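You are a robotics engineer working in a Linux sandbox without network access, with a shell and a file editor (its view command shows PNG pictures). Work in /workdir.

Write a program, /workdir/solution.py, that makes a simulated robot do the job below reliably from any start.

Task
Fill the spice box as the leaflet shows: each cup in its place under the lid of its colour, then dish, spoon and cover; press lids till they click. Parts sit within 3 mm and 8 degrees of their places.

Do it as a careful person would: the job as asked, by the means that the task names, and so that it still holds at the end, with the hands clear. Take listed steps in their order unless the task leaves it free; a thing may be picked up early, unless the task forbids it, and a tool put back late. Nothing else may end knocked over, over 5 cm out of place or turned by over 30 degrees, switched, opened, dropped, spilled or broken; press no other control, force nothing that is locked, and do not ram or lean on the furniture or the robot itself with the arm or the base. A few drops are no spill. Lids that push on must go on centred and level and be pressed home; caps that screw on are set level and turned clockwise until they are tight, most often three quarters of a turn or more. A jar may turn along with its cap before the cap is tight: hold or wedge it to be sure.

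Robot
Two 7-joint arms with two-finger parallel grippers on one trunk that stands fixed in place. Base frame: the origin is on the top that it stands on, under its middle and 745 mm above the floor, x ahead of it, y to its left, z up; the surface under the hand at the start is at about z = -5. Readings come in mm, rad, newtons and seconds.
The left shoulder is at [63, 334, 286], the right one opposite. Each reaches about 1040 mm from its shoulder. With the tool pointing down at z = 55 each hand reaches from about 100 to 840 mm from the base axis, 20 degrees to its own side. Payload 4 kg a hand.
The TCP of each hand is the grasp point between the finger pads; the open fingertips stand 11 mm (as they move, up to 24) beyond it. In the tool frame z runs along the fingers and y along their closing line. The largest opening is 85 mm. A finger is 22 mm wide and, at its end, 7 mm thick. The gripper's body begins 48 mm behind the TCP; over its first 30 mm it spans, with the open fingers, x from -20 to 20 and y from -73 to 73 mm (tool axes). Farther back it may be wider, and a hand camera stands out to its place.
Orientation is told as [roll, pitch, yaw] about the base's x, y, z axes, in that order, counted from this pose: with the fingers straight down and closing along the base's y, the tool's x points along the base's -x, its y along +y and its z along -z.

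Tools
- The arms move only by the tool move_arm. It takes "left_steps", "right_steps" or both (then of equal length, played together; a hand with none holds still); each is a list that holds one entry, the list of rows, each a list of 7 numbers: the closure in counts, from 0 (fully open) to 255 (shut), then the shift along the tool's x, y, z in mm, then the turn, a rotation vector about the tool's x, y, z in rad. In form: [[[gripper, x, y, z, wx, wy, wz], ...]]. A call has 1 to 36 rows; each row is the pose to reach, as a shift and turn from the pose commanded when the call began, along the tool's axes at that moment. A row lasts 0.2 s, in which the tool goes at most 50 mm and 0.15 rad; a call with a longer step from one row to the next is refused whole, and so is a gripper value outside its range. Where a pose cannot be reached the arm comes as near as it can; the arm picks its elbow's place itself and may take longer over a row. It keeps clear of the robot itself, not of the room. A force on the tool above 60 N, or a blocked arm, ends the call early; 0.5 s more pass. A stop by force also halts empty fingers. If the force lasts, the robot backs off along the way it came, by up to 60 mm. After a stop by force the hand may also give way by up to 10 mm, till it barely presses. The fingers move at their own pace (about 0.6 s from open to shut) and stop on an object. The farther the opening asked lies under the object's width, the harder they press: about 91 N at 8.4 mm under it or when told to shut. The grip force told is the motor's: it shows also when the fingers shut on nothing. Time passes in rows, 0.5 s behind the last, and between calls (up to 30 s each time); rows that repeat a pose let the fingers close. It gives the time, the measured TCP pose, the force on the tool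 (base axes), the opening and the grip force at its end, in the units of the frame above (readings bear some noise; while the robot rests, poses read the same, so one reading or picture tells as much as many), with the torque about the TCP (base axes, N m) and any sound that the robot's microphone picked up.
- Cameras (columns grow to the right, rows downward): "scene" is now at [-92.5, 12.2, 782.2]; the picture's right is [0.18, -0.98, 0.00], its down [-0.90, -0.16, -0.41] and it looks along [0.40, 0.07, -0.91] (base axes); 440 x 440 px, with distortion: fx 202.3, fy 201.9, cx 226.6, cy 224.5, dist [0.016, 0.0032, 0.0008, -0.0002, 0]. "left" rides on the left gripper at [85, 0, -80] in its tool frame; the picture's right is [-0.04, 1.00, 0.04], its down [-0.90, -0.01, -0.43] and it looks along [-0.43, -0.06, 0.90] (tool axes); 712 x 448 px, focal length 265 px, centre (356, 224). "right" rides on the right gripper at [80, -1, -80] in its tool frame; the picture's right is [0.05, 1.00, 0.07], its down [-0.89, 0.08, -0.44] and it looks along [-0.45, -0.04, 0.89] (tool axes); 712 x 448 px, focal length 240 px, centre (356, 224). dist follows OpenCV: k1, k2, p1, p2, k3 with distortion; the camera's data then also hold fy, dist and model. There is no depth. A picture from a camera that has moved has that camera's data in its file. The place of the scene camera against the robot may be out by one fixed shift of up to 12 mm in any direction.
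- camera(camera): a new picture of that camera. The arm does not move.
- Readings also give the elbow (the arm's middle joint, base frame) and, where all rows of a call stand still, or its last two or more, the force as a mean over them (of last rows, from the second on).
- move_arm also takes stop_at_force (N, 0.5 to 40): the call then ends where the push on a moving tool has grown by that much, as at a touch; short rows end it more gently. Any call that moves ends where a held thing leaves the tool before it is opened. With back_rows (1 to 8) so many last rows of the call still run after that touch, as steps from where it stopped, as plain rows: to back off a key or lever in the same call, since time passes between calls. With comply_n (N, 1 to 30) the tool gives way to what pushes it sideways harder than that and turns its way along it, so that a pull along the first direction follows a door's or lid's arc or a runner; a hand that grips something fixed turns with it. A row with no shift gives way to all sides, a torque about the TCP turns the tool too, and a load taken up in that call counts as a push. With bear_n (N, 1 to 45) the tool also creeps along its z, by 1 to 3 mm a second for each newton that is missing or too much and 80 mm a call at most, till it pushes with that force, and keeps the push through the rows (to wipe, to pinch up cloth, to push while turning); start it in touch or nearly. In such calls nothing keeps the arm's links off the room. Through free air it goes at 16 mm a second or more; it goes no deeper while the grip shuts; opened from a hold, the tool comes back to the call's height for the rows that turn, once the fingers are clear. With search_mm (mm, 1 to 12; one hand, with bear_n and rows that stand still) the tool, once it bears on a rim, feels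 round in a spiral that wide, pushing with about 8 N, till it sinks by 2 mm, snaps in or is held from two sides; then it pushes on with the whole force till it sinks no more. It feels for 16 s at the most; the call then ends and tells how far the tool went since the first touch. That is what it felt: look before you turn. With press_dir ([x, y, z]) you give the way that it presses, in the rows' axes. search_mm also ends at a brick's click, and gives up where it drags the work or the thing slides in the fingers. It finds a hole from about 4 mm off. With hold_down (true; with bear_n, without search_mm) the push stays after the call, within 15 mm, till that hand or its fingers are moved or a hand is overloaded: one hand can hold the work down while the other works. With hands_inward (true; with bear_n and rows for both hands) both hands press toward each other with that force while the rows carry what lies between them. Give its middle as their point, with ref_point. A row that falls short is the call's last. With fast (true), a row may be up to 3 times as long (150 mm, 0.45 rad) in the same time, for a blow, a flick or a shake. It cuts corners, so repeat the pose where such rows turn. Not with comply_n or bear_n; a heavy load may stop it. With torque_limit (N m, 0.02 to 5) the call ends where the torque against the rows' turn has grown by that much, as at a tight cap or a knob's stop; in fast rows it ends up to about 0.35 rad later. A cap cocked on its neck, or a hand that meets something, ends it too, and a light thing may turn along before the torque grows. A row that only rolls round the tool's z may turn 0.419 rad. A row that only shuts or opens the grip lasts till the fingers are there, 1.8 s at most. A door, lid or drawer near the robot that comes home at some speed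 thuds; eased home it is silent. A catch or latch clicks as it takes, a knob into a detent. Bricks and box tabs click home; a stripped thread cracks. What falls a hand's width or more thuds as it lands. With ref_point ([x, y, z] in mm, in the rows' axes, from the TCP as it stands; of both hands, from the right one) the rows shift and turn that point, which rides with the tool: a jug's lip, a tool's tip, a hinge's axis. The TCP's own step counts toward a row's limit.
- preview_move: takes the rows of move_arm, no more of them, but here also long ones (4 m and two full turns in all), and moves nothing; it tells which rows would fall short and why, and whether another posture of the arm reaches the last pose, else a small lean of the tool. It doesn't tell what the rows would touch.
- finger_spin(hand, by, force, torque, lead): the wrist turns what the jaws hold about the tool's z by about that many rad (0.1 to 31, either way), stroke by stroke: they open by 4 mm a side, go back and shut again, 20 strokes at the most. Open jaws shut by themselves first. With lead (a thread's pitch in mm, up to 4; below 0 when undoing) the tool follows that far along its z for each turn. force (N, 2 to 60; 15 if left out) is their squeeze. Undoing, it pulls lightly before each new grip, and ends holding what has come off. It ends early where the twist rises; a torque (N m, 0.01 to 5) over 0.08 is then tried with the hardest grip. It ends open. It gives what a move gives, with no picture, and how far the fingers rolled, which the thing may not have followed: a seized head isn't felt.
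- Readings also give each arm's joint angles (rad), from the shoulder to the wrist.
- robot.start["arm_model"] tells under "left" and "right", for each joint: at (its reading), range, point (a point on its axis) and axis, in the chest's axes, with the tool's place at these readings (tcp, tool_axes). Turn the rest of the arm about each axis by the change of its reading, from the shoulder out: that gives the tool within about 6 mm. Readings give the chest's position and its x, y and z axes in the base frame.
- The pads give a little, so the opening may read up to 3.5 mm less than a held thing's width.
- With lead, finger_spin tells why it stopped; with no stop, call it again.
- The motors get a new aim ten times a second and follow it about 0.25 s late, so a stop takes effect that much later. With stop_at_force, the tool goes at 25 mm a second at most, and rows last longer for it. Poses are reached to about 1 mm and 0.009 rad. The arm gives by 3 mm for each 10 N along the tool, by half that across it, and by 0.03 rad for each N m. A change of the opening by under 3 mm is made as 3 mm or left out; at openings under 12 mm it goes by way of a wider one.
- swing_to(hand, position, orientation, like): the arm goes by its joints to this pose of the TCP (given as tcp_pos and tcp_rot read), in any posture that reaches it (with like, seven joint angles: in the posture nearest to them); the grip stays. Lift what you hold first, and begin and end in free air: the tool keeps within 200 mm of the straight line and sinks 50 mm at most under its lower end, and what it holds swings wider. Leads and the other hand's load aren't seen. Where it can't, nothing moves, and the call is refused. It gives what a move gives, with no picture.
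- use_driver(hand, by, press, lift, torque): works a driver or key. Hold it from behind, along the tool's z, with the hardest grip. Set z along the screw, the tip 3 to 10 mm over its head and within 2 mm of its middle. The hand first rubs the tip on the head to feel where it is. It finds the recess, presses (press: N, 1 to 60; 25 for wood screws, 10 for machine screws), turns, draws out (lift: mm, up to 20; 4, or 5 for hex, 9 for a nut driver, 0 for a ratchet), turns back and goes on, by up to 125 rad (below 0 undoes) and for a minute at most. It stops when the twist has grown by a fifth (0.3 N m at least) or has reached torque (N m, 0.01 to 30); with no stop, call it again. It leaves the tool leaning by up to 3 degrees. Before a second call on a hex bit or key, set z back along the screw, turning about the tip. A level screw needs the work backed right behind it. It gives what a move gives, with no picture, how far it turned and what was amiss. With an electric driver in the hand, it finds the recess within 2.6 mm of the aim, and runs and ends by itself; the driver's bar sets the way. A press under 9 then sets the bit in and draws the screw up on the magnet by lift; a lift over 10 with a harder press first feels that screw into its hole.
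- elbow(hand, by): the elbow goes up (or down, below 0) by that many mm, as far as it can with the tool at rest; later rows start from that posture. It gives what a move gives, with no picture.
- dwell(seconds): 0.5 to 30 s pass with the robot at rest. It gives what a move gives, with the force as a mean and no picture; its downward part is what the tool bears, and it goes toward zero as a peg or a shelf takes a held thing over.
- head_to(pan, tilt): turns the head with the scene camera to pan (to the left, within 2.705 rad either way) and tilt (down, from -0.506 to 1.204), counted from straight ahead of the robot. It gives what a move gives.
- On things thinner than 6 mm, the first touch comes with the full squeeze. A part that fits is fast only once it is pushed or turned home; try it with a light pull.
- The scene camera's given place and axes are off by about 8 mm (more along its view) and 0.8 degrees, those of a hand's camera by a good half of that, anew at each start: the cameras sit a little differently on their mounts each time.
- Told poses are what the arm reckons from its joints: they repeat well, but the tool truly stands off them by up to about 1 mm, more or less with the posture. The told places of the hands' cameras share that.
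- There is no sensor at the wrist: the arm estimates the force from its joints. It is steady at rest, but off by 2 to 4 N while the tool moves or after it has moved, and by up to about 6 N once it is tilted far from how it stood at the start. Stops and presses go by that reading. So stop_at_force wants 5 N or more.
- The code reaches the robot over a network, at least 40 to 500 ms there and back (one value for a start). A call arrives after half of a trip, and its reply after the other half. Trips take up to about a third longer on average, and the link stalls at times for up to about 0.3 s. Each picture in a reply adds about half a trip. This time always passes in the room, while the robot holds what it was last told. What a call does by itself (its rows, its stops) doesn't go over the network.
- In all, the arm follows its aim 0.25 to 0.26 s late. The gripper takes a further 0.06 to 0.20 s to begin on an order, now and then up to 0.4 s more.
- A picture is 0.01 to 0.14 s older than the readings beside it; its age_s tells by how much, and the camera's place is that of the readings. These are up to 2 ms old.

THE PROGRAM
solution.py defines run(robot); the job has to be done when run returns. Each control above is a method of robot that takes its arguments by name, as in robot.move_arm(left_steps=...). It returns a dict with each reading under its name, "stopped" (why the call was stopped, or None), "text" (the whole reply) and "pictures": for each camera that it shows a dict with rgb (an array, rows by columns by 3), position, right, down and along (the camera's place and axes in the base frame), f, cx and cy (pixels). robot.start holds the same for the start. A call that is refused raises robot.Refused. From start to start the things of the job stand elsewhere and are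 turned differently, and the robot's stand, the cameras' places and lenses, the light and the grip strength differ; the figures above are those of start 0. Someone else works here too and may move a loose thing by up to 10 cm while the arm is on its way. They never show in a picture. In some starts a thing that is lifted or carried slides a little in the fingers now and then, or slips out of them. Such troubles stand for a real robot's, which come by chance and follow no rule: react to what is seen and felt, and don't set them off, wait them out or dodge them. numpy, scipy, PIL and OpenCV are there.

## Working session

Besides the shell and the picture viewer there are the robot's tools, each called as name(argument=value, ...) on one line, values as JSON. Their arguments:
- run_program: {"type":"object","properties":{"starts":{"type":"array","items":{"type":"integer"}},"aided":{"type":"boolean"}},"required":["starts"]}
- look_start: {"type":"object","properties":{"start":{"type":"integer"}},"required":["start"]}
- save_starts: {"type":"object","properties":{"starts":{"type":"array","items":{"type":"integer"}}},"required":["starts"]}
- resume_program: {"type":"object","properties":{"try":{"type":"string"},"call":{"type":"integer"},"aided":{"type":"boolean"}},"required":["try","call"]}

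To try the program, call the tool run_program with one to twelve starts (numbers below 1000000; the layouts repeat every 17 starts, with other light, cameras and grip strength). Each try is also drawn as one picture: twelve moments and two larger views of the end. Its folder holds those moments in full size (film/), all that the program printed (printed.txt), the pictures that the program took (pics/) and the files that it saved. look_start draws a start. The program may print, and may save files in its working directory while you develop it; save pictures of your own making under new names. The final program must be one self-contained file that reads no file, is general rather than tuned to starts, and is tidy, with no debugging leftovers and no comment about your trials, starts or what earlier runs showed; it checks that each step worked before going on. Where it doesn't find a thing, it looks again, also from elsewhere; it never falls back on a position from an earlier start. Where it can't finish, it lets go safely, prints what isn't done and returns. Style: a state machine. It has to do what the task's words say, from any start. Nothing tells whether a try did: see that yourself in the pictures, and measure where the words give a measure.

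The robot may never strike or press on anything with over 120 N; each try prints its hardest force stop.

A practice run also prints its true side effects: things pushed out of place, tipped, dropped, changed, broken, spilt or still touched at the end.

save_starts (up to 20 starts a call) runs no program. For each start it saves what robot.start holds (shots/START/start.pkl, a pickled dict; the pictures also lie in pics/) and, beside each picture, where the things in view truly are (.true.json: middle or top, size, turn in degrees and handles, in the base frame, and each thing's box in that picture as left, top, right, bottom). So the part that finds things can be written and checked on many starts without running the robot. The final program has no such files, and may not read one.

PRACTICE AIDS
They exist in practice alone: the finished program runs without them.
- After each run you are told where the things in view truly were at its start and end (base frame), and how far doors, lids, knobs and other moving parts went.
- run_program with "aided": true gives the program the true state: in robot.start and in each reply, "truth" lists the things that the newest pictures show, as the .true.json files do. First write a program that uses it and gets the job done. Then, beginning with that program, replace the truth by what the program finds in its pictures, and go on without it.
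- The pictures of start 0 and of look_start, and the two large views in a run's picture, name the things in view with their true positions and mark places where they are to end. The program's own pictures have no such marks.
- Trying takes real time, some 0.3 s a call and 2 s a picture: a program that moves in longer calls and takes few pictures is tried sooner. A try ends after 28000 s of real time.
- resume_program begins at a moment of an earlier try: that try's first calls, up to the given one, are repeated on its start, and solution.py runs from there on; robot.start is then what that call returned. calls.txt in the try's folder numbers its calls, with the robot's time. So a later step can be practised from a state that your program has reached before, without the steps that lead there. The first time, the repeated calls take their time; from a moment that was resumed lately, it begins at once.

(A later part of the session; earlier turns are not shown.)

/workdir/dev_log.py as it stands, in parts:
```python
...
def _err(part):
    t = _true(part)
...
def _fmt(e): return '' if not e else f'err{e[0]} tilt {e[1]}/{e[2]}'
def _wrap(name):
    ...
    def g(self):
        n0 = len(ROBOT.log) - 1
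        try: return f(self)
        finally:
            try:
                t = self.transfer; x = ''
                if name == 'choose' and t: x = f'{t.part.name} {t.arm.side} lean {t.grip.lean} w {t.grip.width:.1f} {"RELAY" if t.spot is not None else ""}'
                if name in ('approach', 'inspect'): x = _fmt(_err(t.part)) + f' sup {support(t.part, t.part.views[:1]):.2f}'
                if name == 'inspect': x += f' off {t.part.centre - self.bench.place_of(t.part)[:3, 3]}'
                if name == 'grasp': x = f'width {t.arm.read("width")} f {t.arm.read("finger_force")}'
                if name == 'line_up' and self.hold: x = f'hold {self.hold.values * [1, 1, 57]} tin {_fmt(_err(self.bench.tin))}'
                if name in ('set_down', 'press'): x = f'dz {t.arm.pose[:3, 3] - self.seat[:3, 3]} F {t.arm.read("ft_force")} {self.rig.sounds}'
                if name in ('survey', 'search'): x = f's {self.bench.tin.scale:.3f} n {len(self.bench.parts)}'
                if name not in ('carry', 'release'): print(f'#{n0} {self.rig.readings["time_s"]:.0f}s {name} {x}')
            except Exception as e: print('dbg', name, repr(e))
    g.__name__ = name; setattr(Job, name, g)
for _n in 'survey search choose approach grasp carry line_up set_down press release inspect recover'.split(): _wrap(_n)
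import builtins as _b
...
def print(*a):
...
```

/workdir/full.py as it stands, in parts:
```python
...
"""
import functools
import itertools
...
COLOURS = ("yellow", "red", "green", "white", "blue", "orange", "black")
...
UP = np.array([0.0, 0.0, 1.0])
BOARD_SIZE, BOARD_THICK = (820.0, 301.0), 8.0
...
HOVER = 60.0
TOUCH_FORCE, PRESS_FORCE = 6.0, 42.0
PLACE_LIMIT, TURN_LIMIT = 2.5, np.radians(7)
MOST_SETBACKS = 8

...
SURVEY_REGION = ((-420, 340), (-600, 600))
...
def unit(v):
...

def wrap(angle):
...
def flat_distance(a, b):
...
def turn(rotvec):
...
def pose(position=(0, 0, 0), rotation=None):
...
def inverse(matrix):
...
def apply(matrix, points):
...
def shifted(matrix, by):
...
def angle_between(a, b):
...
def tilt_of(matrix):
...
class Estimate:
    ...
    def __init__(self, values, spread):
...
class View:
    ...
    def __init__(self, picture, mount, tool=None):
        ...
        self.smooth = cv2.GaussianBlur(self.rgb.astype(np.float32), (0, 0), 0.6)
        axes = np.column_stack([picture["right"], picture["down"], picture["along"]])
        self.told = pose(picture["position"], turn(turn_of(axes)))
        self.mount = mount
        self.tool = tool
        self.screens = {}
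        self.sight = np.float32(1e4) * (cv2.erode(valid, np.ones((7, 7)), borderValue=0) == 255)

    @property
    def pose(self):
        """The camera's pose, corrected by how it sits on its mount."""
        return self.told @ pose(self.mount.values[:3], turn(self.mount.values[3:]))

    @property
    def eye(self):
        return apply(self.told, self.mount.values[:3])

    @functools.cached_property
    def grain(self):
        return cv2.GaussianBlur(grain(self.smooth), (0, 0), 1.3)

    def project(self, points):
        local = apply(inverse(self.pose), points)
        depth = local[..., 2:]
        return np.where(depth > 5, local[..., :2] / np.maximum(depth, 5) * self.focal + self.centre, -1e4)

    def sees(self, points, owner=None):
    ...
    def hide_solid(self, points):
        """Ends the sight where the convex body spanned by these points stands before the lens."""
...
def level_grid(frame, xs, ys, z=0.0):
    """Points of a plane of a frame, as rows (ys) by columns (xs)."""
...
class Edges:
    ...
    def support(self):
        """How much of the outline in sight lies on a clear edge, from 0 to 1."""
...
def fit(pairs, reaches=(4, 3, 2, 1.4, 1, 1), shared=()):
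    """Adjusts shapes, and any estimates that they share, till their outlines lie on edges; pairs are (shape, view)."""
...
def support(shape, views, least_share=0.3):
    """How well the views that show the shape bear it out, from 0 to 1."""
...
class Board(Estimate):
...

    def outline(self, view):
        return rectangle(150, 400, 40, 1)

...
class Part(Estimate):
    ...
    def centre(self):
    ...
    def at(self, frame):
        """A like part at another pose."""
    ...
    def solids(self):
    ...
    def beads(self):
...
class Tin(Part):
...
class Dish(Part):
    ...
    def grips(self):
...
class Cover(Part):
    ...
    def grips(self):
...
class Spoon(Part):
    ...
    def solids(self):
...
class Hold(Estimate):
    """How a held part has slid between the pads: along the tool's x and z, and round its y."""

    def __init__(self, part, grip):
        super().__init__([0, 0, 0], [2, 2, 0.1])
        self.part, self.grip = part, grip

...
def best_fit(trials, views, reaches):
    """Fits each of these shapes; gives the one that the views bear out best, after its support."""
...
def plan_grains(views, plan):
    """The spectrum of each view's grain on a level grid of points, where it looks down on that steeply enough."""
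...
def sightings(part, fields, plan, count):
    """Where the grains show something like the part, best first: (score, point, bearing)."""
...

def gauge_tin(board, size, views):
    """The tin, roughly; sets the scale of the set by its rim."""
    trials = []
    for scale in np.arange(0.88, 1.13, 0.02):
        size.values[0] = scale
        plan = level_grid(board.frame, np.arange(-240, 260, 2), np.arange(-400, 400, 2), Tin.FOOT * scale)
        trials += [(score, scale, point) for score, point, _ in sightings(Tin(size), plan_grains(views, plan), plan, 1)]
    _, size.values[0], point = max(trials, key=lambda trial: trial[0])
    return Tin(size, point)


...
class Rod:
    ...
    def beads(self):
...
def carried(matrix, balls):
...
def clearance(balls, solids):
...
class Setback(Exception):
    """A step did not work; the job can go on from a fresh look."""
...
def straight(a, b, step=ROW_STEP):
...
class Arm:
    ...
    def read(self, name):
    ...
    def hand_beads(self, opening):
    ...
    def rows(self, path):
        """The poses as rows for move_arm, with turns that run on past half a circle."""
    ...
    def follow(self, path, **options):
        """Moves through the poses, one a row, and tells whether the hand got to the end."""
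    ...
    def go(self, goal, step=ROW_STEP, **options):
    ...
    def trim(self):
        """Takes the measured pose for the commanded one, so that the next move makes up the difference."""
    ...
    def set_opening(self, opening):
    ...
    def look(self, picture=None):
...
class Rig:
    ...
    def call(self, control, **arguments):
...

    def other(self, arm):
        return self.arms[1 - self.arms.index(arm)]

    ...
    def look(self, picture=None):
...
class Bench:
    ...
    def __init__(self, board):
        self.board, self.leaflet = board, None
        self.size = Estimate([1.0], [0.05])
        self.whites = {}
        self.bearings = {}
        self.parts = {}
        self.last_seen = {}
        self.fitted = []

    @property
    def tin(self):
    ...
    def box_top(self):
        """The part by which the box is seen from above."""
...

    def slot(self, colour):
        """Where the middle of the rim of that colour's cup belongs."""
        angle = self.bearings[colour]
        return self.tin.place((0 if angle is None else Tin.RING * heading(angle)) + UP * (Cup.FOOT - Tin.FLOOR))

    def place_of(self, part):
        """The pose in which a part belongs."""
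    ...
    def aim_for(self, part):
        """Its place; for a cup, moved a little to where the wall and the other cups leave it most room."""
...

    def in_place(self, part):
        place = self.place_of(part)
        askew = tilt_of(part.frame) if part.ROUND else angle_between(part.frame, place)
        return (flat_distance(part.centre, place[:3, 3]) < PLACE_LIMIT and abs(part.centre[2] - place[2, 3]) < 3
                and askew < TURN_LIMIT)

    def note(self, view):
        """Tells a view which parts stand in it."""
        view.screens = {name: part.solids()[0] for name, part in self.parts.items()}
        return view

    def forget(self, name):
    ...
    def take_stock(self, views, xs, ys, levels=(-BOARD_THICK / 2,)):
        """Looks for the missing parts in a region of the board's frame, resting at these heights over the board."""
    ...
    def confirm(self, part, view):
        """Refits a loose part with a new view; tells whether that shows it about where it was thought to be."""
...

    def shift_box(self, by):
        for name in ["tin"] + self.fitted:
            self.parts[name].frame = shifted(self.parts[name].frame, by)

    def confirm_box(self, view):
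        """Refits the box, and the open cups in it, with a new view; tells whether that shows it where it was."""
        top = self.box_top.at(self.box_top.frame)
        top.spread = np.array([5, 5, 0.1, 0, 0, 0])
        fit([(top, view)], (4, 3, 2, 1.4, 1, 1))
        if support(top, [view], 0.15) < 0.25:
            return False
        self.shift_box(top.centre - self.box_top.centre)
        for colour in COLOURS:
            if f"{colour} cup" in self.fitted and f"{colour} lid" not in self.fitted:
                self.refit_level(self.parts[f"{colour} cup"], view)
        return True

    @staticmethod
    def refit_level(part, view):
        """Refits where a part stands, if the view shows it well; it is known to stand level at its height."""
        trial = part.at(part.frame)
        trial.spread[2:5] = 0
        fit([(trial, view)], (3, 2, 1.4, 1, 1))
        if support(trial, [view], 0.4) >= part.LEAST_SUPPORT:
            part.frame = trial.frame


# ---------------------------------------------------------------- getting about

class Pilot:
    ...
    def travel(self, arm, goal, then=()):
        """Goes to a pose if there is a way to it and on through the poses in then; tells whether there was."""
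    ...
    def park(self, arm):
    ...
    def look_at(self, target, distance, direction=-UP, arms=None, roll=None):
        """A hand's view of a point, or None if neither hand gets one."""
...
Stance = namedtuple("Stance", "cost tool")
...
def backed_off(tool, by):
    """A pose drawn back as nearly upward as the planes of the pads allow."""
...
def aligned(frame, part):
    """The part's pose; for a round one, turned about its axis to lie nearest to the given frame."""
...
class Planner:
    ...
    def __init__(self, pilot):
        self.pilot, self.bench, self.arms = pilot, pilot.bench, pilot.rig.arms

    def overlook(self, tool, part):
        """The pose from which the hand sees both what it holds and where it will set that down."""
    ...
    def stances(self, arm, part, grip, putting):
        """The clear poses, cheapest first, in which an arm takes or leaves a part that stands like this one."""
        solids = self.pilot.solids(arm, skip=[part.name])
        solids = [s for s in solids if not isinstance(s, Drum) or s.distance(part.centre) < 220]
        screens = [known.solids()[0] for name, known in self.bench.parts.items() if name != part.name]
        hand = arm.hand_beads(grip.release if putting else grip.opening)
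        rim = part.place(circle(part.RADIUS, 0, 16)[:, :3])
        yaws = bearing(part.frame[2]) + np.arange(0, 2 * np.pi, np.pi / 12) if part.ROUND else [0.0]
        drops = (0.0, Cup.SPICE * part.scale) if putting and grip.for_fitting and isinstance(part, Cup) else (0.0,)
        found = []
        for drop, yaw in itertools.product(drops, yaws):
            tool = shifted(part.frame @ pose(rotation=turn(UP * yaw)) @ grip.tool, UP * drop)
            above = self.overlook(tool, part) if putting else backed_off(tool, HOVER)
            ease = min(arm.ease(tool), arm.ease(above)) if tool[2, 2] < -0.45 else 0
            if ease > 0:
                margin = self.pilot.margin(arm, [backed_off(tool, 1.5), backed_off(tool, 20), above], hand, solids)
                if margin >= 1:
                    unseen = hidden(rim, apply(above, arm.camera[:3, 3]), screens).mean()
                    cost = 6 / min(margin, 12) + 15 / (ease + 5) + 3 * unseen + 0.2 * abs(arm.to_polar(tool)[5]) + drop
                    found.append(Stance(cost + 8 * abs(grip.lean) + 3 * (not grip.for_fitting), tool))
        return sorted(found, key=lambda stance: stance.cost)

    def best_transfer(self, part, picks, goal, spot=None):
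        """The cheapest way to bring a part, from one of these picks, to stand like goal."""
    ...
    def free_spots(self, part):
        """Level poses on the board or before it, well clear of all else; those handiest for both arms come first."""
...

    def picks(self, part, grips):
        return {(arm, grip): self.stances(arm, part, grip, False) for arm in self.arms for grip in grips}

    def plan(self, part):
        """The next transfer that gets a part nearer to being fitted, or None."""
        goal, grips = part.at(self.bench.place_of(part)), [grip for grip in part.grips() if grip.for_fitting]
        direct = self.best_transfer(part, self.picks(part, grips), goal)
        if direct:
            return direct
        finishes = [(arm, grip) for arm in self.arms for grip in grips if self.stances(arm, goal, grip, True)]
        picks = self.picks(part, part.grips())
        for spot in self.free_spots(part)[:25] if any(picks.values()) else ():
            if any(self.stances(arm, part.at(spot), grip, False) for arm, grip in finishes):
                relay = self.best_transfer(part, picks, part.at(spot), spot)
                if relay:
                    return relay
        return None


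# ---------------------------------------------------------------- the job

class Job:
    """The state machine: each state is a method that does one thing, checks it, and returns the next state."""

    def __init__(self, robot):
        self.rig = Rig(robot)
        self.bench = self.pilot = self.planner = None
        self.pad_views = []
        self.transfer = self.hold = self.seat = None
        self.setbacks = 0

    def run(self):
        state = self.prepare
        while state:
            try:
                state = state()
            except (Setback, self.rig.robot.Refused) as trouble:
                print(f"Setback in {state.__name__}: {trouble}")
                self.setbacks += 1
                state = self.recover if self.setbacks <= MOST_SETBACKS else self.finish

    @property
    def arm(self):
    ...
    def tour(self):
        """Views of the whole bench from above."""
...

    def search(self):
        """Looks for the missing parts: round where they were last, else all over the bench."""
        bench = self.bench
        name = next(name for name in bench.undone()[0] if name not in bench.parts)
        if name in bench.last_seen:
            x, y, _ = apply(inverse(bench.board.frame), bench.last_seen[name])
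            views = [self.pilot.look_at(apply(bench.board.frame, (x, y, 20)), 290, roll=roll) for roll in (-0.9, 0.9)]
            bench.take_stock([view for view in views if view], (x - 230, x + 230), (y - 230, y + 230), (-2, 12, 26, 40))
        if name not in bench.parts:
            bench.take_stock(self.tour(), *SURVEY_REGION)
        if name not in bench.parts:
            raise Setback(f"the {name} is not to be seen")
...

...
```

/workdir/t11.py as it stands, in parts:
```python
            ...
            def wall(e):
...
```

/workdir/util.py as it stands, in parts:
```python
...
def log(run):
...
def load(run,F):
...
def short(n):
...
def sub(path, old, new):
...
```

View /workdir/runs/015_start7/film.png

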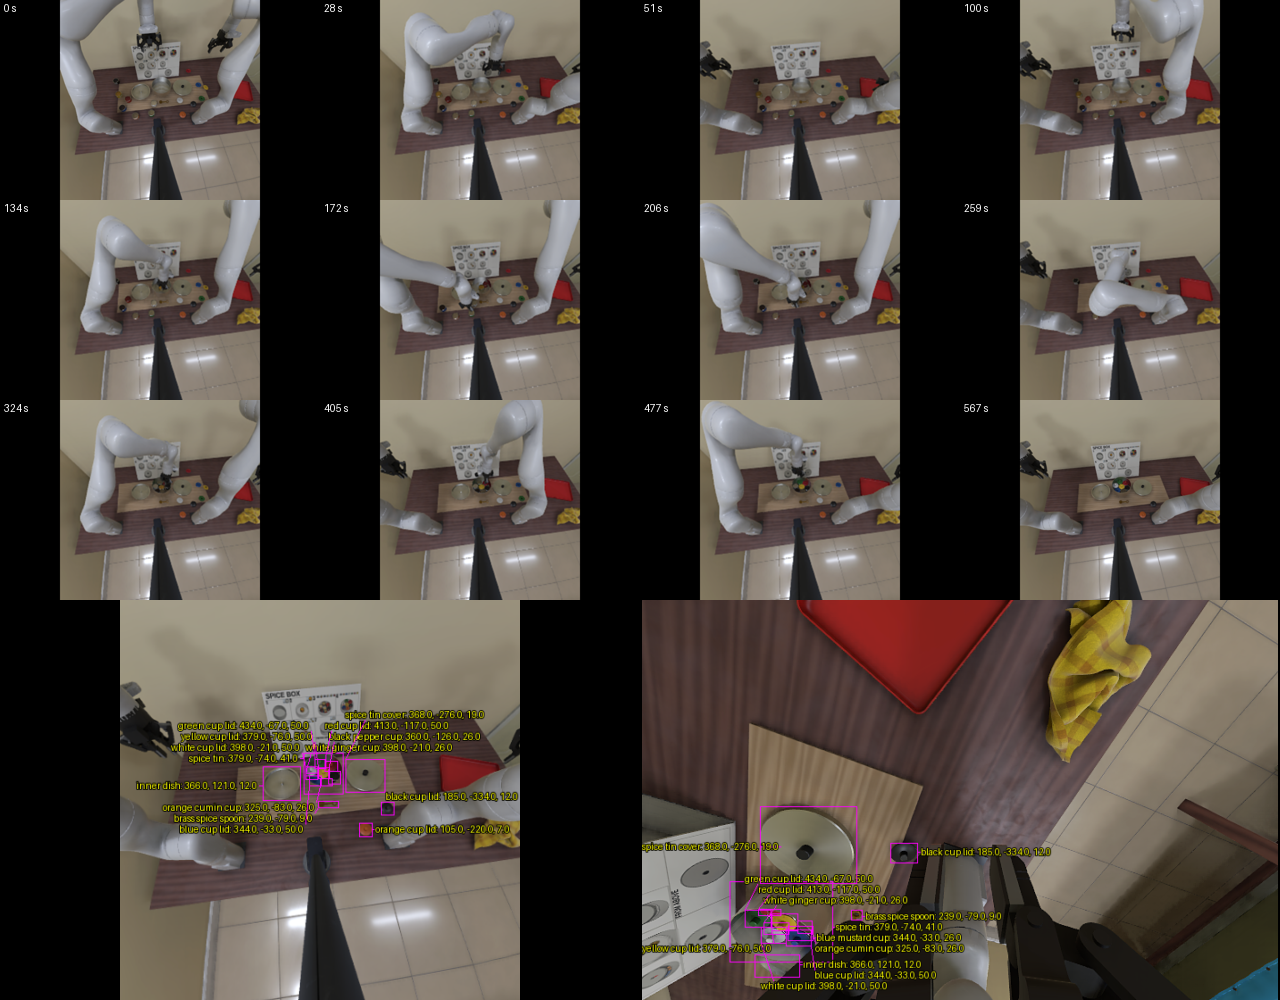

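```bash
cd /workdir && cat > tl.py <<'E'
from util import *
import sys
L=pickle.load(open(f'/workdir/runs/{sys.argv[1]}/log.pkl','rb')); last={}
a,b=(int(sys.argv[2]),int(sys.argv[3])) if len(sys.argv)>2 else (0,0)
for i,(n,kw,r) in enumerate(L):
    out=''
    if r.get('pictures'):
      for t in r.get('truth') or []:
        k=short(t['name']); c=np.array(t['centre'])
        if k in last and np.abs(c-last[k]).max()>0: out+=f' {k}{(c-last[k]).astype(int)}'
        last[k]=c
    if a<=i<b and 'left_tcp_pos' in r and n=='move_arm':
        s='left' if 'left_steps' in kw else 'right'; rows=kw[s+'_steps'][0]
        print(i,r['time_s'],s[0],len(rows),np.round(rows[-1][:4],1),r[s+'_tcp_pos'],r[s+'_ft_force'],r[s+'_width'],r.get('heard') or '',r['stopped'] or '')
    if out and (not b or a<=i<b): print(i,out)
E
python tl.py 015_start7 | tail -32; python tl.py 015_start7 153 158;python tl.py 015_start7 170 184
```

```text
57  yellow cup[   5 -368   90]
62  yellow cup[ 15 -25 -86]
72  red cup[  86 -343   90]
77  red cup[ 29  -8 -86]
87  green cup[ 264 -125   97]
92  green cup[ 22  20 -85]
103  tin[ 0 -1  0] yellow cup[ 1 -1  0] green cup[1 0 0] white cup[159  -3  91]
108  white cup[  8 -29 -87]
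121  blue cup[  92 -302   90]
126  blue cup[ 31  -8 -86]
136  orange cup[ 163 -277   98]
141  orange cup[ 22  21 -86]
153  black cup[-173 -456   99]
158  red cup[1 0 0] black cup[ 18 -26 -87]
170  yellow lid[ 17 404  91]
184  tin[1 1 0] yellow cup[ 0 -1  0] orange cup[1 0 0] black cup[ 0 -1  0] yellow lid[ 21  19 -53]
194  red lid[-153  242   96]
208  red cup[1 0 0] white cup[1 1 0] black cup[1 1 0] red lid[  0  29 -53]
221  green lid[185 376  88]
237  tin[ 1 -1  0] yellow cup[ 1 -1  0] red cup[-1  0  0] green cup[ 1 -1  0] white cup[ 1 -1  0] blue cup[ 2 -2  0] orange cup[1 0 0] black cup[ 0 -1  0] yellow lid[ 1 -1  0] red lid[-1  0  0] green lid[ 19 -21 -52]
247  white lid[156 230  88]
263  tin[ 1 -1  0] yellow cup[ 1 -1  0] red cup[ 0 -1  0] green cup[ 1 -1  0] white cup[-1 -1  0] blue cup[1 0 0] orange cup[ 1 -1  0] black cup[ 1 -1  0] yellow lid[ 1 -1  0] red lid[ 0 -1  0] green lid[ 1 -1  0] white lid[  5 -29 -52]
275  blue lid[-52 383  89]
288  tin[0 1 0] yellow cup[0 1 0] red cup[1 1 0] white cup[1 1 0] orange cup[0 1 0] black cup[0 1 0] yellow lid[0 1 0] red lid[1 1 0] white lid[1 1 0] blue lid[ 20  20 -53]
153  black cup[-173 -456   99]
154 323.6 l 12 [255.   31.9  -1.2  44.5] [377.9, -114.5, 102.9] [1.6, -0.1, -0.1] 4.7  
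155 327.7 l 17 [255.   -0.4   0.1  34.1] [377.6, -114.4, 69.6] [2.1, -1.6, 0.6] 4.7  
156 329.5 l 2 [222.   0.   0.   0.] [377.3, -114.3, 69.2] [2.2, -0.6, 0.5] 10.8  
157 331.7 l 7 [222.    0.5   0.  -75. ] [377.5, -114.3, 144.4] [1.3, -1.6, 0.0] 10.8  
170  yellow lid[ 17 404  91]
171 357.7 r 11 [255.   27.6   0.8  45.1] [376.6, -75.2, 81.4] [0.8, 0.2, 0.9] 16.1  
172 359.7 r 7 [255.   -0.6  -0.4  12.4] [376.0, -75.4, 75.0] [1.4, 1.0, 2.4] 16.1  stopped in row 6 (right hand): the force on the tool changed by as much as was asked; the commanded pose now lies on the row's line, as far along as the tool got
173 361.2 r 4 [255.  -0.   0.   2.] [376.3, -75.1, 74.8] [0.9, 0.8, 6.6] 16.1  
174 362.7 r 4 [255.  -0.   0.   2.] [376.6, -74.7, 74.7] [-0.3, 0.4, 11.1] 16.1  
175 364.4 r 4 [255.  -0.   0.   2.] [376.9, -74.8, 74.6] [-1.2, 0.8, 15.7] 16.1  
176 365.9 r 4 [255.  -0.   0.   2.] [377.3, -74.6, 74.6] [-0.8, 0.0, 19.7] 16.1  
177 367.4 r 4 [255.  -0.   0.   2.] [377.6, -74.4, 74.4] [-1.9, -0.8, 24.2] 16.1  
178 368.9 r 4 [255.  -0.   0.   2.] [377.8, -74.4, 74.3] [-2.3, -1.0, 26.4] 16.1  
179 370.4 r 4 [255.  -0.   0.   2.] [378.2, -74.2, 74.1] [-3.3, -1.8, 30.9] 16.1  
180 372.0 r 4 [255.  -0.   0.   2.] [377.8, -74.2, 73.5] [-2.5, -1.0, 33.8] 16.1 snap 
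181 373.7 r 5 [255.    0.2   0.  -14.5] [376.7, -75.7, 73.6] [1.9, 2.0, 1.5] 16.1  
182 375.0 r 2 [187.   0.   0.   0.] [376.7, -75.7, 73.6] [1.6, 1.5, 1.0] 23.2  
183 377.2 r 7 [187.    1.3   0.  -75. ] [376.5, -75.7, 148.4] [1.7, -0.2, 0.6] 23.2  
```

```bash
cd /workdir && python - <<'E'
from util import sub
s=open('src/h_bench.py').read()
a=s.index('    def shift_box')
s=s[:a]+'''    def shift_box(self, by):
        for name in ["tin"] + self.fitted:
            self.parts[name].frame = shifted(self.parts[name].frame, by)

    def confirm_box(self, view):
        """Refits the box, and the open cups in it, with a new view; tells whether that shows it where it was."""
        top = self.box_top.at(self.box_top.frame)
        top.spread = np.array([5, 5, 0.1, 0, 0, 0])
        fit([(top, view)], (4, 3, 2, 1.4, 1, 1))
        self.box_lost = support(top, [view], 0.15) < 0.25
        if not self.box_lost:
            self.shift_box(top.centre - self.box_top.centre)
            for colour in COLOURS:
                if f"{colour} cup" in self.fitted and f"{colour} lid" not in self.fitted:
                    refit_level(self.parts[f"{colour} cup"], [view])
        return not self.box_lost

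    def find_box(self, views):
        """Looks for the box round where it was."""
        top, span = self.box_top, np.arange(-260, 260, 2)
        plan = level_grid(pose(top.centre), span, span)
        for view in views:
            view.screens = {}
        hints = [top.at(pose(point)) for _, point, _ in sightings(top, plan_grains(views, plan), plan, 2)]
        quality, found = best_fit(hints + [top.at(top.frame)], views, (8, 6, 4, 3, 2, 1))
        self.box_lost = quality < top.LEAST_SUPPORT or abs(found.centre[2] - top.centre[2]) > 12
        if not self.box_lost:
            self.shift_box(found.centre - top.centre)
'''
s=s.replace("        self.fitted = []\n","        self.fitted = []\n        self.box_lost = False\n")
a=s.index('    def in_place'); b=s.index('    def note')
s=s[:a]+'''    def in_place(self, part, limit=PLACE_LIMIT):
        place = self.place_of(part)
        askew = tilt_of(part.frame) if part.ROUND else angle_between(part.frame, place)
        return np.linalg.norm(part.centre - place[:3, 3]) < limit and askew < TURN_LIMIT

'''+s[b:]
open('src/h_bench.py','w').write(s)
sub('src/e_find.py','''def gauge_tin''','''def refit_level(part, views):
    """Refits where a part stands that is known to stand level at its height; tells whether the views bear it out."""
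    trial = part.at(part.frame)
    trial.spread[2:5] = 0
    fit([(trial, view) for view in views], (3, 2, 1.4, 1, 1))
    seen = support(trial, views, 0.4) >= 0.8 * part.LEAST_SUPPORT
    if seen:
        part.frame = trial.frame
    return seen


def gauge_tin''')
sub('src/d_shapes.py','''    def outline(self, view):
        return self.part.at(''','''    @property
    def has_slid(self):
        return np.hypot(*self.values[:2]) > 4 or abs(self.values[2]) > 0.06

    def as_grip(self):
        grip = copy.copy(self.grip)
        grip.tool = inverse(self.frame)
        return grip

    def outline(self, view):
        return self.part.at(''')
sub('src/a_head.py','import functools','import copy\nimport functools')
sub('src/a_head.py','MOST_SETBACKS = 8','MOST_SETBACKS, MOST_NUDGES = 10, 6')
sub('src/i_pilot.py','''    @staticmethod
    def is_home''','''    def rise(self, arm):
        """Lifts the hand, with what it holds, straight up to where it can travel."""
        lowest = carried(arm.pose, np.concatenate([arm.hand_beads(arm.opening), arm.load]))[:, 2].min()
        if lowest < self.bench.ceiling:
            arm.go(shifted(arm.aim, UP * (self.bench.ceiling - lowest + arm.pose[2, 3] - arm.aim[2, 3])), 12)
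            arm.trim()

    @staticmethod
    def is_home''')
s=open('src/j_plan.py').read()
s=s.replace("pilot.bench, pilot.rig.arms\n","pilot.bench, pilot.rig.arms\n        self.failed = []\n")
s=s.replace('''                    found.append(Stance(cost + 8''','''                    cost += 3 * sum(flat_distance(tool[:3, 3], bad[:3, 3]) < 20 and angle_between(tool, bad) < 0.4
                                    for bad in self.failed)
                    found.append(Stance(cost + 8''')
a=s.index('    def picks(')
s=s[:a]+'''    def picks(self, part, grips):
        return {(arm, grip): self.stances(arm, part, grip, False) for arm in self.arms for grip in grips}

    def to_place(self, part, picks):
        return self.best_transfer(part, picks, part.at(self.bench.place_of(part)))

    def to_free_spot(self, part, picks):
        """A transfer to a spot from which some hand can fit the part, or at least take it."""
        finishes = [(arm, grip) for arm in self.arms for grip in part.grips() if grip.for_fitting and not grip.lean]
        if part.name in self.bench.undone()[0]:
            goal = part.at(self.bench.place_of(part))
            finishes = [(arm, grip) for arm, grip in finishes if self.stances(arm, goal, grip, True)] or finishes
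        for spot in self.free_spots(part)[:40] if any(picks.values()) else ():
            if any(self.stances(arm, part.at(spot), grip, False) for arm, grip in finishes):
                relay = self.best_transfer(part, picks, part.at(spot), spot)
                if relay:
                    return relay
        return None

    def plan(self, part):
        """The next transfer that gets a part nearer to being fitted, or None."""
        return (self.to_place(part, self.picks(part, [grip for grip in part.grips() if grip.for_fitting]))
                or self.to_free_spot(part, self.picks(part, part.grips())))

    def make_room(self, part):
        """A transfer that takes a loose neighbour away from a part, or None."""
        for name, other in self.bench.parts.items():
            if name not in ["tin", part.name] + self.bench.fitted and clearance(part.beads(), other.solids()) < 40:
                transfer = self.to_free_spot(other, self.picks(other, other.grips()))
                if transfer:
                    return transfer
        return None
'''
open('src/j_plan.py','w').write(s)

s=open('src/k_job.py').read()
s=s.replace('''        self.pad_views = []
        self.transfer = self.hold = self.seat = None
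        self.setbacks = 0
''','''        self.pad_views, self.first_views = [], []
        self.transfer = self.hold = self.seat = None
        self.drop = 0.0
        self.not_found = set()
        self.setbacks = self.tries = self.nudges = 0
        self.cups_true = False
''')
s=s.replace("else self.finish\n\n    @property","else self.give_up\n                state = state if self.setbacks <= MOST_SETBACKS + 2 else self.report\n\n    @property")
a=s.index('    def search(self)')
s=s[:a]+'''    def look_round(self, point, distance):
        """Views of a point from two sides, which change from setback to setback."""
        rolls = wrap(np.array([-1.0, 1.0]) + 0.8 * self.setbacks)
        return [view for roll in rolls if (view := self.pilot.look_at(point, distance, roll=roll))]

    def search_box(self):
        """Finds the box again."""
        self.bench.find_box(self.look_round(self.bench.tin.centre, 300))
        if self.bench.box_lost:
            raise Setback("the box is not to be seen")
        return self.choose

    def search(self):
        """Looks for a missing part: round where it was last, else all over the bench."""
        bench = self.bench
        name = next(name for name in bench.missing() if name not in self.not_found)
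        if name in bench.last_seen:
            x, y, _ = apply(inverse(bench.board.frame), bench.last_seen[name])
            views = self.look_round(apply(bench.board.frame, (x, y, 20)), 290)
            for level in (-4, 12, 26, 40, 58, 74):
                if name not in bench.parts:
                    bench.take_stock(views, (x - 230, x + 230), (y - 230, y + 230), [level])
        if name not in bench.parts:
            bench.take_stock(self.tour(), *SURVEY_REGION)
        if name not in bench.parts:
            self.not_found.add(name)
        return self.choose

    # -------- moving one part

    def choose(self):
        """Plans the next transfer of the first step that is not done."""
        bench, self.transfer = self.bench, None
        if not bench.undone():
            return self.withdraw
        if bench.box_lost:
            return self.search_box
        if set(bench.missing()) - self.not_found:
            return self.search
        step = bench.undone()[0]
        if step == ["dish"] and not self.cups_true:
            return self.true_up
        for plan, name in itertools.product((self.planner.plan, self.planner.make_room), step):
            self.transfer = plan(bench.parts[name]) if name in bench.parts else None
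            if self.transfer:
                return self.approach
        self.not_found -= set(step)
        for name in set(step) & set(bench.parts):
            bench.forget(name)
        raise Setback(f"no hand can get at the {step[0]}")

    def hover(self):
        arm, pick = self.arm, self.transfer.pick
        arm.opening = self.transfer.grip.opening
        if not self.pilot.travel(arm, backed_off(pick, HOVER), [pick]):
            self.planner.failed.append(pick)
            raise Setback(f"the {arm.side} arm finds no way to the {self.part.name}")

    def approach(self):
        """Goes over the part and looks whether it is still there."""
        part, before = self.part, self.part.frame
        self.hover()
        if not self.bench.confirm(part, self.bench.note(self.arm.look())):
            self.bench.forget(part.name)
            raise Setback(f"the {part.name} is no longer where it was")
        if np.linalg.norm(part.centre - before[:3, 3]) > 6 or angle_between(before, part.frame) > 0.15:
            raise Setback(f"the {part.name} lies a little differently")
        return self.grasp

    def feel_to(self, goal, step):
        """Moves slowly till the hand is there or touches something; gives how far short of the goal it is."""
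        way = unit(goal[:3, 3] - self.arm.aim[:3, 3])
        self.arm.go(goal, step, stop_at_force=TOUCH_FORCE)
        return float((goal[:3, 3] - self.arm.pose[:3, 3]) @ way)

    def is_holding(self):
        width = self.transfer.grip.width
        return max(width - 4, 2.5) < self.arm.read("width") < width + 2.5

    def take_hold(self):
        """Lowers the fingers round the grip, shuts them and checks the width."""
        arm, part, grip = self.arm, self.part, self.transfer.grip
        tool = aligned(self.transfer.pick @ inverse(grip.tool), part) @ grip.tool
        near = backed_off(tool, 20)
        came_near = arm.follow(straight(arm.aim, near, 16) + [near])
        arm.trim()
        if not came_near or self.feel_to(tool, 3) > 2.5:
            raise Setback(f"the fingers met something on their way to the {part.name}")
        arm.set_opening(0)
        if not self.is_holding():
            raise Setback(f"the fingers shut to {arm.read('width')} mm on the {part.name}")

    def let_go(self):
        """Opens the fingers and draws them up."""
        arm = self.arm
        arm.set_opening(self.transfer.grip.release)
        clear, away = (backed_off(arm.aim, height) for height in (14, 75))
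        arm.follow(straight(arm.aim, clear, 7)[:-1] + straight(clear, away, 22) + [away])

    def grasp(self):
        """Takes the part and lifts it a little."""
        arm, part = self.arm, self.part
        self.bench.forget(part.name)
        self.planner.failed.append(self.transfer.pick)
        self.take_hold()
        self.planner.failed.pop()
        self.hold, self.tries = Hold(part, self.transfer.grip), 0
        arm.load = part.at(self.hold.frame).beads()
        if not arm.go(backed_off(arm.aim, 15), 8):
            raise Setback(f"the {part.name} did not come up: {self.rig.readings['stopped']}")
        return self.carry

    def carry(self):
        """Brings the part over where it is to go."""
        arm, put = self.arm, self.transfer.put
        if not self.pilot.travel(arm, self.planner.overlook(put, self.part.at(put @ self.hold.frame)), [put]):
            self.planner.failed.append(put)
            raise Setback(f"the {arm.side} arm finds no way with the {self.part.name}")
        return self.sight

    def sight(self):
        """Sees how the part sits in the fingers, and where the box stands."""
        arm, part, hold = self.arm, self.part, self.hold
        view = self.bench.note(arm.look())
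        if not self.is_holding() or fit_hold(hold, view) < 0.2:
            raise Setback(f"the {part.name} is not seen in the fingers")
        arm.load = part.at(hold.frame).beads()
        view.hide_solid(apply(view.tool, arm.load[:, :3]))
        if self.transfer.spot is None and not self.bench.confirm_box(view):
            raise Setback("the box is no longer where it was")
        if hold.has_slid:
            raise Setback(f"the {part.name} has slid in the fingers")
        return self.line_up

    def line_up(self):
        """Lowers the part to just over where it is to rest, keeping off the tin's wall."""
        arm, part, bench, fitting = self.arm, self.part, self.bench, self.transfer.spot is None
        planned = self.transfer.put @ inverse(self.transfer.grip.tool)
        goal = part.at(bench.aim_for(part) if fitting else self.transfer.spot)
        self.seat = aligned(planned, goal) @ inverse(self.hold.frame)
        fingertips = carried(self.seat, arm.hand_beads(self.transfer.grip.width))[:, 2].min()
        self.drop = goal.centre[2] + 1.2 - fingertips if planned[2, 3] > goal.centre[2] + 4 else 0.0
        entry = shifted(self.seat, UP * (part.DIP * part.scale + 5))
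        inward = (bench.tin.centre - goal.centre) * [0.1, 0.1, 0] * fitting
        over = shifted(entry, inward + UP * max(0.0, arm.aim[2, 3] - entry[2, 3]))
        corners = [arm.aim, over, shifted(entry, inward), entry]
        if not arm.follow([p for a, b in zip(corners, corners[1:]) for p in straight(a, b, 14)] + [entry]):
            raise Setback(f"the {part.name} was stopped over its place: {self.rig.readings['stopped']}")
        arm.trim()
        return self.press if fitting and part.CLICKS else self.set_down

    def set_down(self):
        """Lowers the part till it rests; where the fingers have no room beside a cup, till they are over the rims."""
        past = -self.drop if self.drop else 2.5
        high = self.feel_to(shifted(self.seat, -UP * past), 2.2) - max(past, 0)
        if high > 3.5 and self.is_holding():
            raise Setback(f"the {self.part.name} met something {high:.0f} mm over its place")
        return self.release

    def press(self):
        """Sets a lid on and pushes, harder step by step and against the arm's sideways give, till it clicks."""
        arm, unloaded = self.arm, self.arm.read("ft_force")[2]
        self.rig.sounds = ""
        if self.feel_to(shifted(self.seat, -UP * 2), 2.2) > 2 + self.part.DIP * self.part.scale + 2:
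            raise Setback(f"the {self.part.name} met something over its place")
        start, touch, depth, give = arm.aim, arm.pose[:3, 3], 0.0, np.zeros(3)
        while not self.rig.heard_click() and arm.read("ft_force")[2] - unloaded < PRESS_FORCE and depth < 28:
            depth += 2.5
            arm.follow([shifted(start, -(UP + give) * (depth - lag)) for lag in (1.2, 0, 0)])
            give += (arm.pose[:3, 3] - touch) * [1, 1, 0] / depth
        arm.go(shifted(start, UP * (arm.pose[2, 3] - start[2, 3])), 5)
        if not self.rig.heard_click():
            raise Setback(f"the {self.part.name} does not click")
        return self.release

    def release(self):
        """Leaves the part where it rests."""
        arm, part = self.arm, self.part
        part.frame, part.views = shifted(arm.pose @ self.hold.frame, -UP * self.drop), []
        self.bench.parts[part.name] = part
        self.hold, arm.load = None, arm.load[:0]
        self.let_go()
        return self.inspect if self.transfer.spot is None else self.choose

    def inspect(self):
        """Looks whether the part sits in its place."""
        bench, part = self.bench, self.part
        view = bench.note(self.arm.look())
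        if part.RADIUS < Tin.INNER:
            bench.confirm_box(view)
        part.frame = pose([*part.centre[:2], bench.place_of(part)[2, 3]], turn(UP * part.values[5]))
        seen = refit_level(part, [view])
        if not part.CLICKS and not (seen and bench.in_place(part, PLACE_LIMIT + 2 * bool(self.drop))):
            bench.forget(part.name)
            raise Setback(f"the {part.name} is not seen in its place")
        bench.fitted.append(part.name)
        self.setbacks = 0
        self.planner.failed.clear()
        return self.choose

    def true_up(self):
        """Measures where the closed cups stand, before the dish hides them, and shifts the worst one by its lid."""
        bench = self.bench
        views = self.look_round(bench.tin.centre, 190)
        if not views or not all(bench.confirm_box(view) for view in views):
            raise Setback("the box is no longer where it was")
        errors = {}
        for view in views:
            bench.confirm_box(view)
            for lid in (bench.parts[f"{colour} lid"] for colour in COLOURS):
                if refit_level(lid, [view]):
                    errors.setdefault(lid, []).append((lid.centre - bench.slot(lid.colour)) * [1, 1, 0])
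        lid, error = max(((lid, np.mean(seen, axis=0)) for lid, seen in errors.items()),
                         key=lambda pair: np.linalg.norm(pair[1]), default=(None, 0.0))
        self.cups_true = np.linalg.norm(error) < NUDGE_LIMIT or self.nudges >= MOST_NUDGES
        if not self.cups_true:
            self.nudges += 1
            self.transfer = self.planner.to_place(lid, self.planner.picks(lid, lid.grips()[:3]))
            if self.transfer:
                self.hover()
                self.take_hold()
                self.arm.go(shifted(self.arm.aim, -error), 1, stop_at_force=TOUCH_FORCE)
                lid.frame = shifted(lid.frame, -error)
                self.let_go()
        return self.choose

    # -------- trouble and the end

    def recover(self):
        """Backs off. A part that is still held gets one more try at its place, then it is put aside for a new grip."""
        if self.bench is None:
            return self.prepare
        if self.transfer:
            self.rig.call("dwell", seconds=0.5)
            if self.hold and not self.is_holding():
                self.bench.last_seen[self.part.name] = (self.arm.pose @ self.hold.frame)[:3, 3]
                self.hold, self.arm.load = None, self.arm.load[:0]
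            if not self.hold:
                self.arm.set_opening(max(self.arm.opening, self.arm.read("width") + 6 * (self.arm.opening == 0)))
        for arm in self.rig.arms:
            self.pilot.rise(arm)
        if not self.hold:
            return self.choose if self.bench.leaflet else self.survey
        self.tries += 1
        self.hold = Hold(self.part, self.hold.as_grip())
        held = {(self.arm, self.hold.grip): [Stance(0.0, self.arm.aim)]}
        again = self.tries < 3 and self.transfer.spot is None and not self.bench.box_lost
        onward = (again and self.planner.to_place(self.part, held)) or self.planner.to_free_spot(self.part, held)
        self.transfer = onward or self.transfer
        return self.carry if onward else self.give_up

    def give_up(self):
        """Lowers what is held till it rests, and lets go."""
        self.setbacks = max(self.setbacks, MOST_SETBACKS)
        if self.hold:
            lowest = carried(self.arm.aim, self.arm.load)[:, 2].min()
            self.feel_to(shifted(self.arm.aim, UP * (self.bench.board.values[2] - BOARD_THICK - 3 - lowest)), 3)
            self.hold, self.arm.load = None, self.arm.load[:0]
            self.let_go()
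        return self.withdraw if self.pilot else self.report

    def withdraw(self):
        """Takes the hands away."""
        for arm in self.rig.arms:
            self.pilot.rise(arm)
            self.pilot.park(arm)
        return self.report

    def report(self):
        undone = sum(self.bench.undone(), []) if self.bench else ["all parts"]
        print(f"Not fitted: {', '.join(undone)}." if undone else "The spice box is filled and closed.")


def run(robot):
    Job(robot).run()
'''
open('src/k_job.py','w').write(s)
sub('src/a_head.py','PLACE_LIMIT, TURN_LIMIT = 2.5, np.radians(7)','PLACE_LIMIT, TURN_LIMIT, NUDGE_LIMIT = 2.5, np.radians(7), 1.8')
sub('src/h_bench.py','''    def slot(''','''    def missing(self):
        return [name for step in self.undone() for name in step if name not in self.parts]

    def slot(''')
sub('src/g_arm.py','''    def other(self, arm):''','''    def heard_click(self):
        return "snap" in self.sounds or "click" in self.sounds

    def other(self, arm):''')
sub('src/e_find.py','''def gauge_tin''','''def fit_hold(hold, view):
    """Fits how a part sits in the fingers, trying further off if it is not plainly where it was; gives the support."""
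    quality, best = best_fit([Hold(hold.part, hold.grip)], [view], (4, 3, 2, 1.4, 1, 0.7))
    if quality < 0.5:
        slides = itertools.product((-6, 0, 6), (0, 5), (-0.3, -0.15, 0, 0.15, 0.3))
        slid_quality, slid = best_fit([Hold(hold.part, hold.grip, slide) for slide in slides], [view], (4, 3, 2, 1.4, 1, 0.7))
        if slid_quality > quality + 0.08:
            quality, best = slid_quality, slid
    hold.values[:] = best.values
    return quality


def gauge_tin''')
sub('src/d_shapes.py','''part, grip):
        super().__init__([0, 0, 0], [2, 2, 0.1])''','''part, grip, slide=(0, 0, 0)):
        super().__init__(slide, [2, 2, 0.1])''')
sub('dev_log.py',"if name == 'line_up' and self.hold: x = f'hold {self.hold.values * [1, 1, 57]} tin {_fmt(_err(self.bench.tin))}'","if name == 'sight' and self.hold: x = f'hold {self.hold.values * [1, 1, 57]} q {_Q[0]:.2f} held {_fmt(_err(t.part.at(t.arm.pose @ self.hold.frame)))} tin {_fmt(_err(self.bench.tin))}'\n                if name == 'true_up': x = ' '.join(str((self.bench.parts[c + ' lid'].centre - self.bench.slot(c))[:2]) for c in COLOURS)")
sub('dev_log.py',"('carry', 'release')","('carry', 'release', 'line_up')")
sub('dev_log.py',"survey search choose","survey search search_box sight true_up choose")
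open('dev_log.py','a').write('''_Q = [0]; _fh = fit_hold
def fit_hold(h, v):
    _Q[0] = _fh(h, v); return _Q[0]
''')
E
sh build.sh; python -m pyflakes full.py 2>/dev/null; python -c "import full"; cat full.py dev_log.py > solution.py
```

```text
(no output)
```

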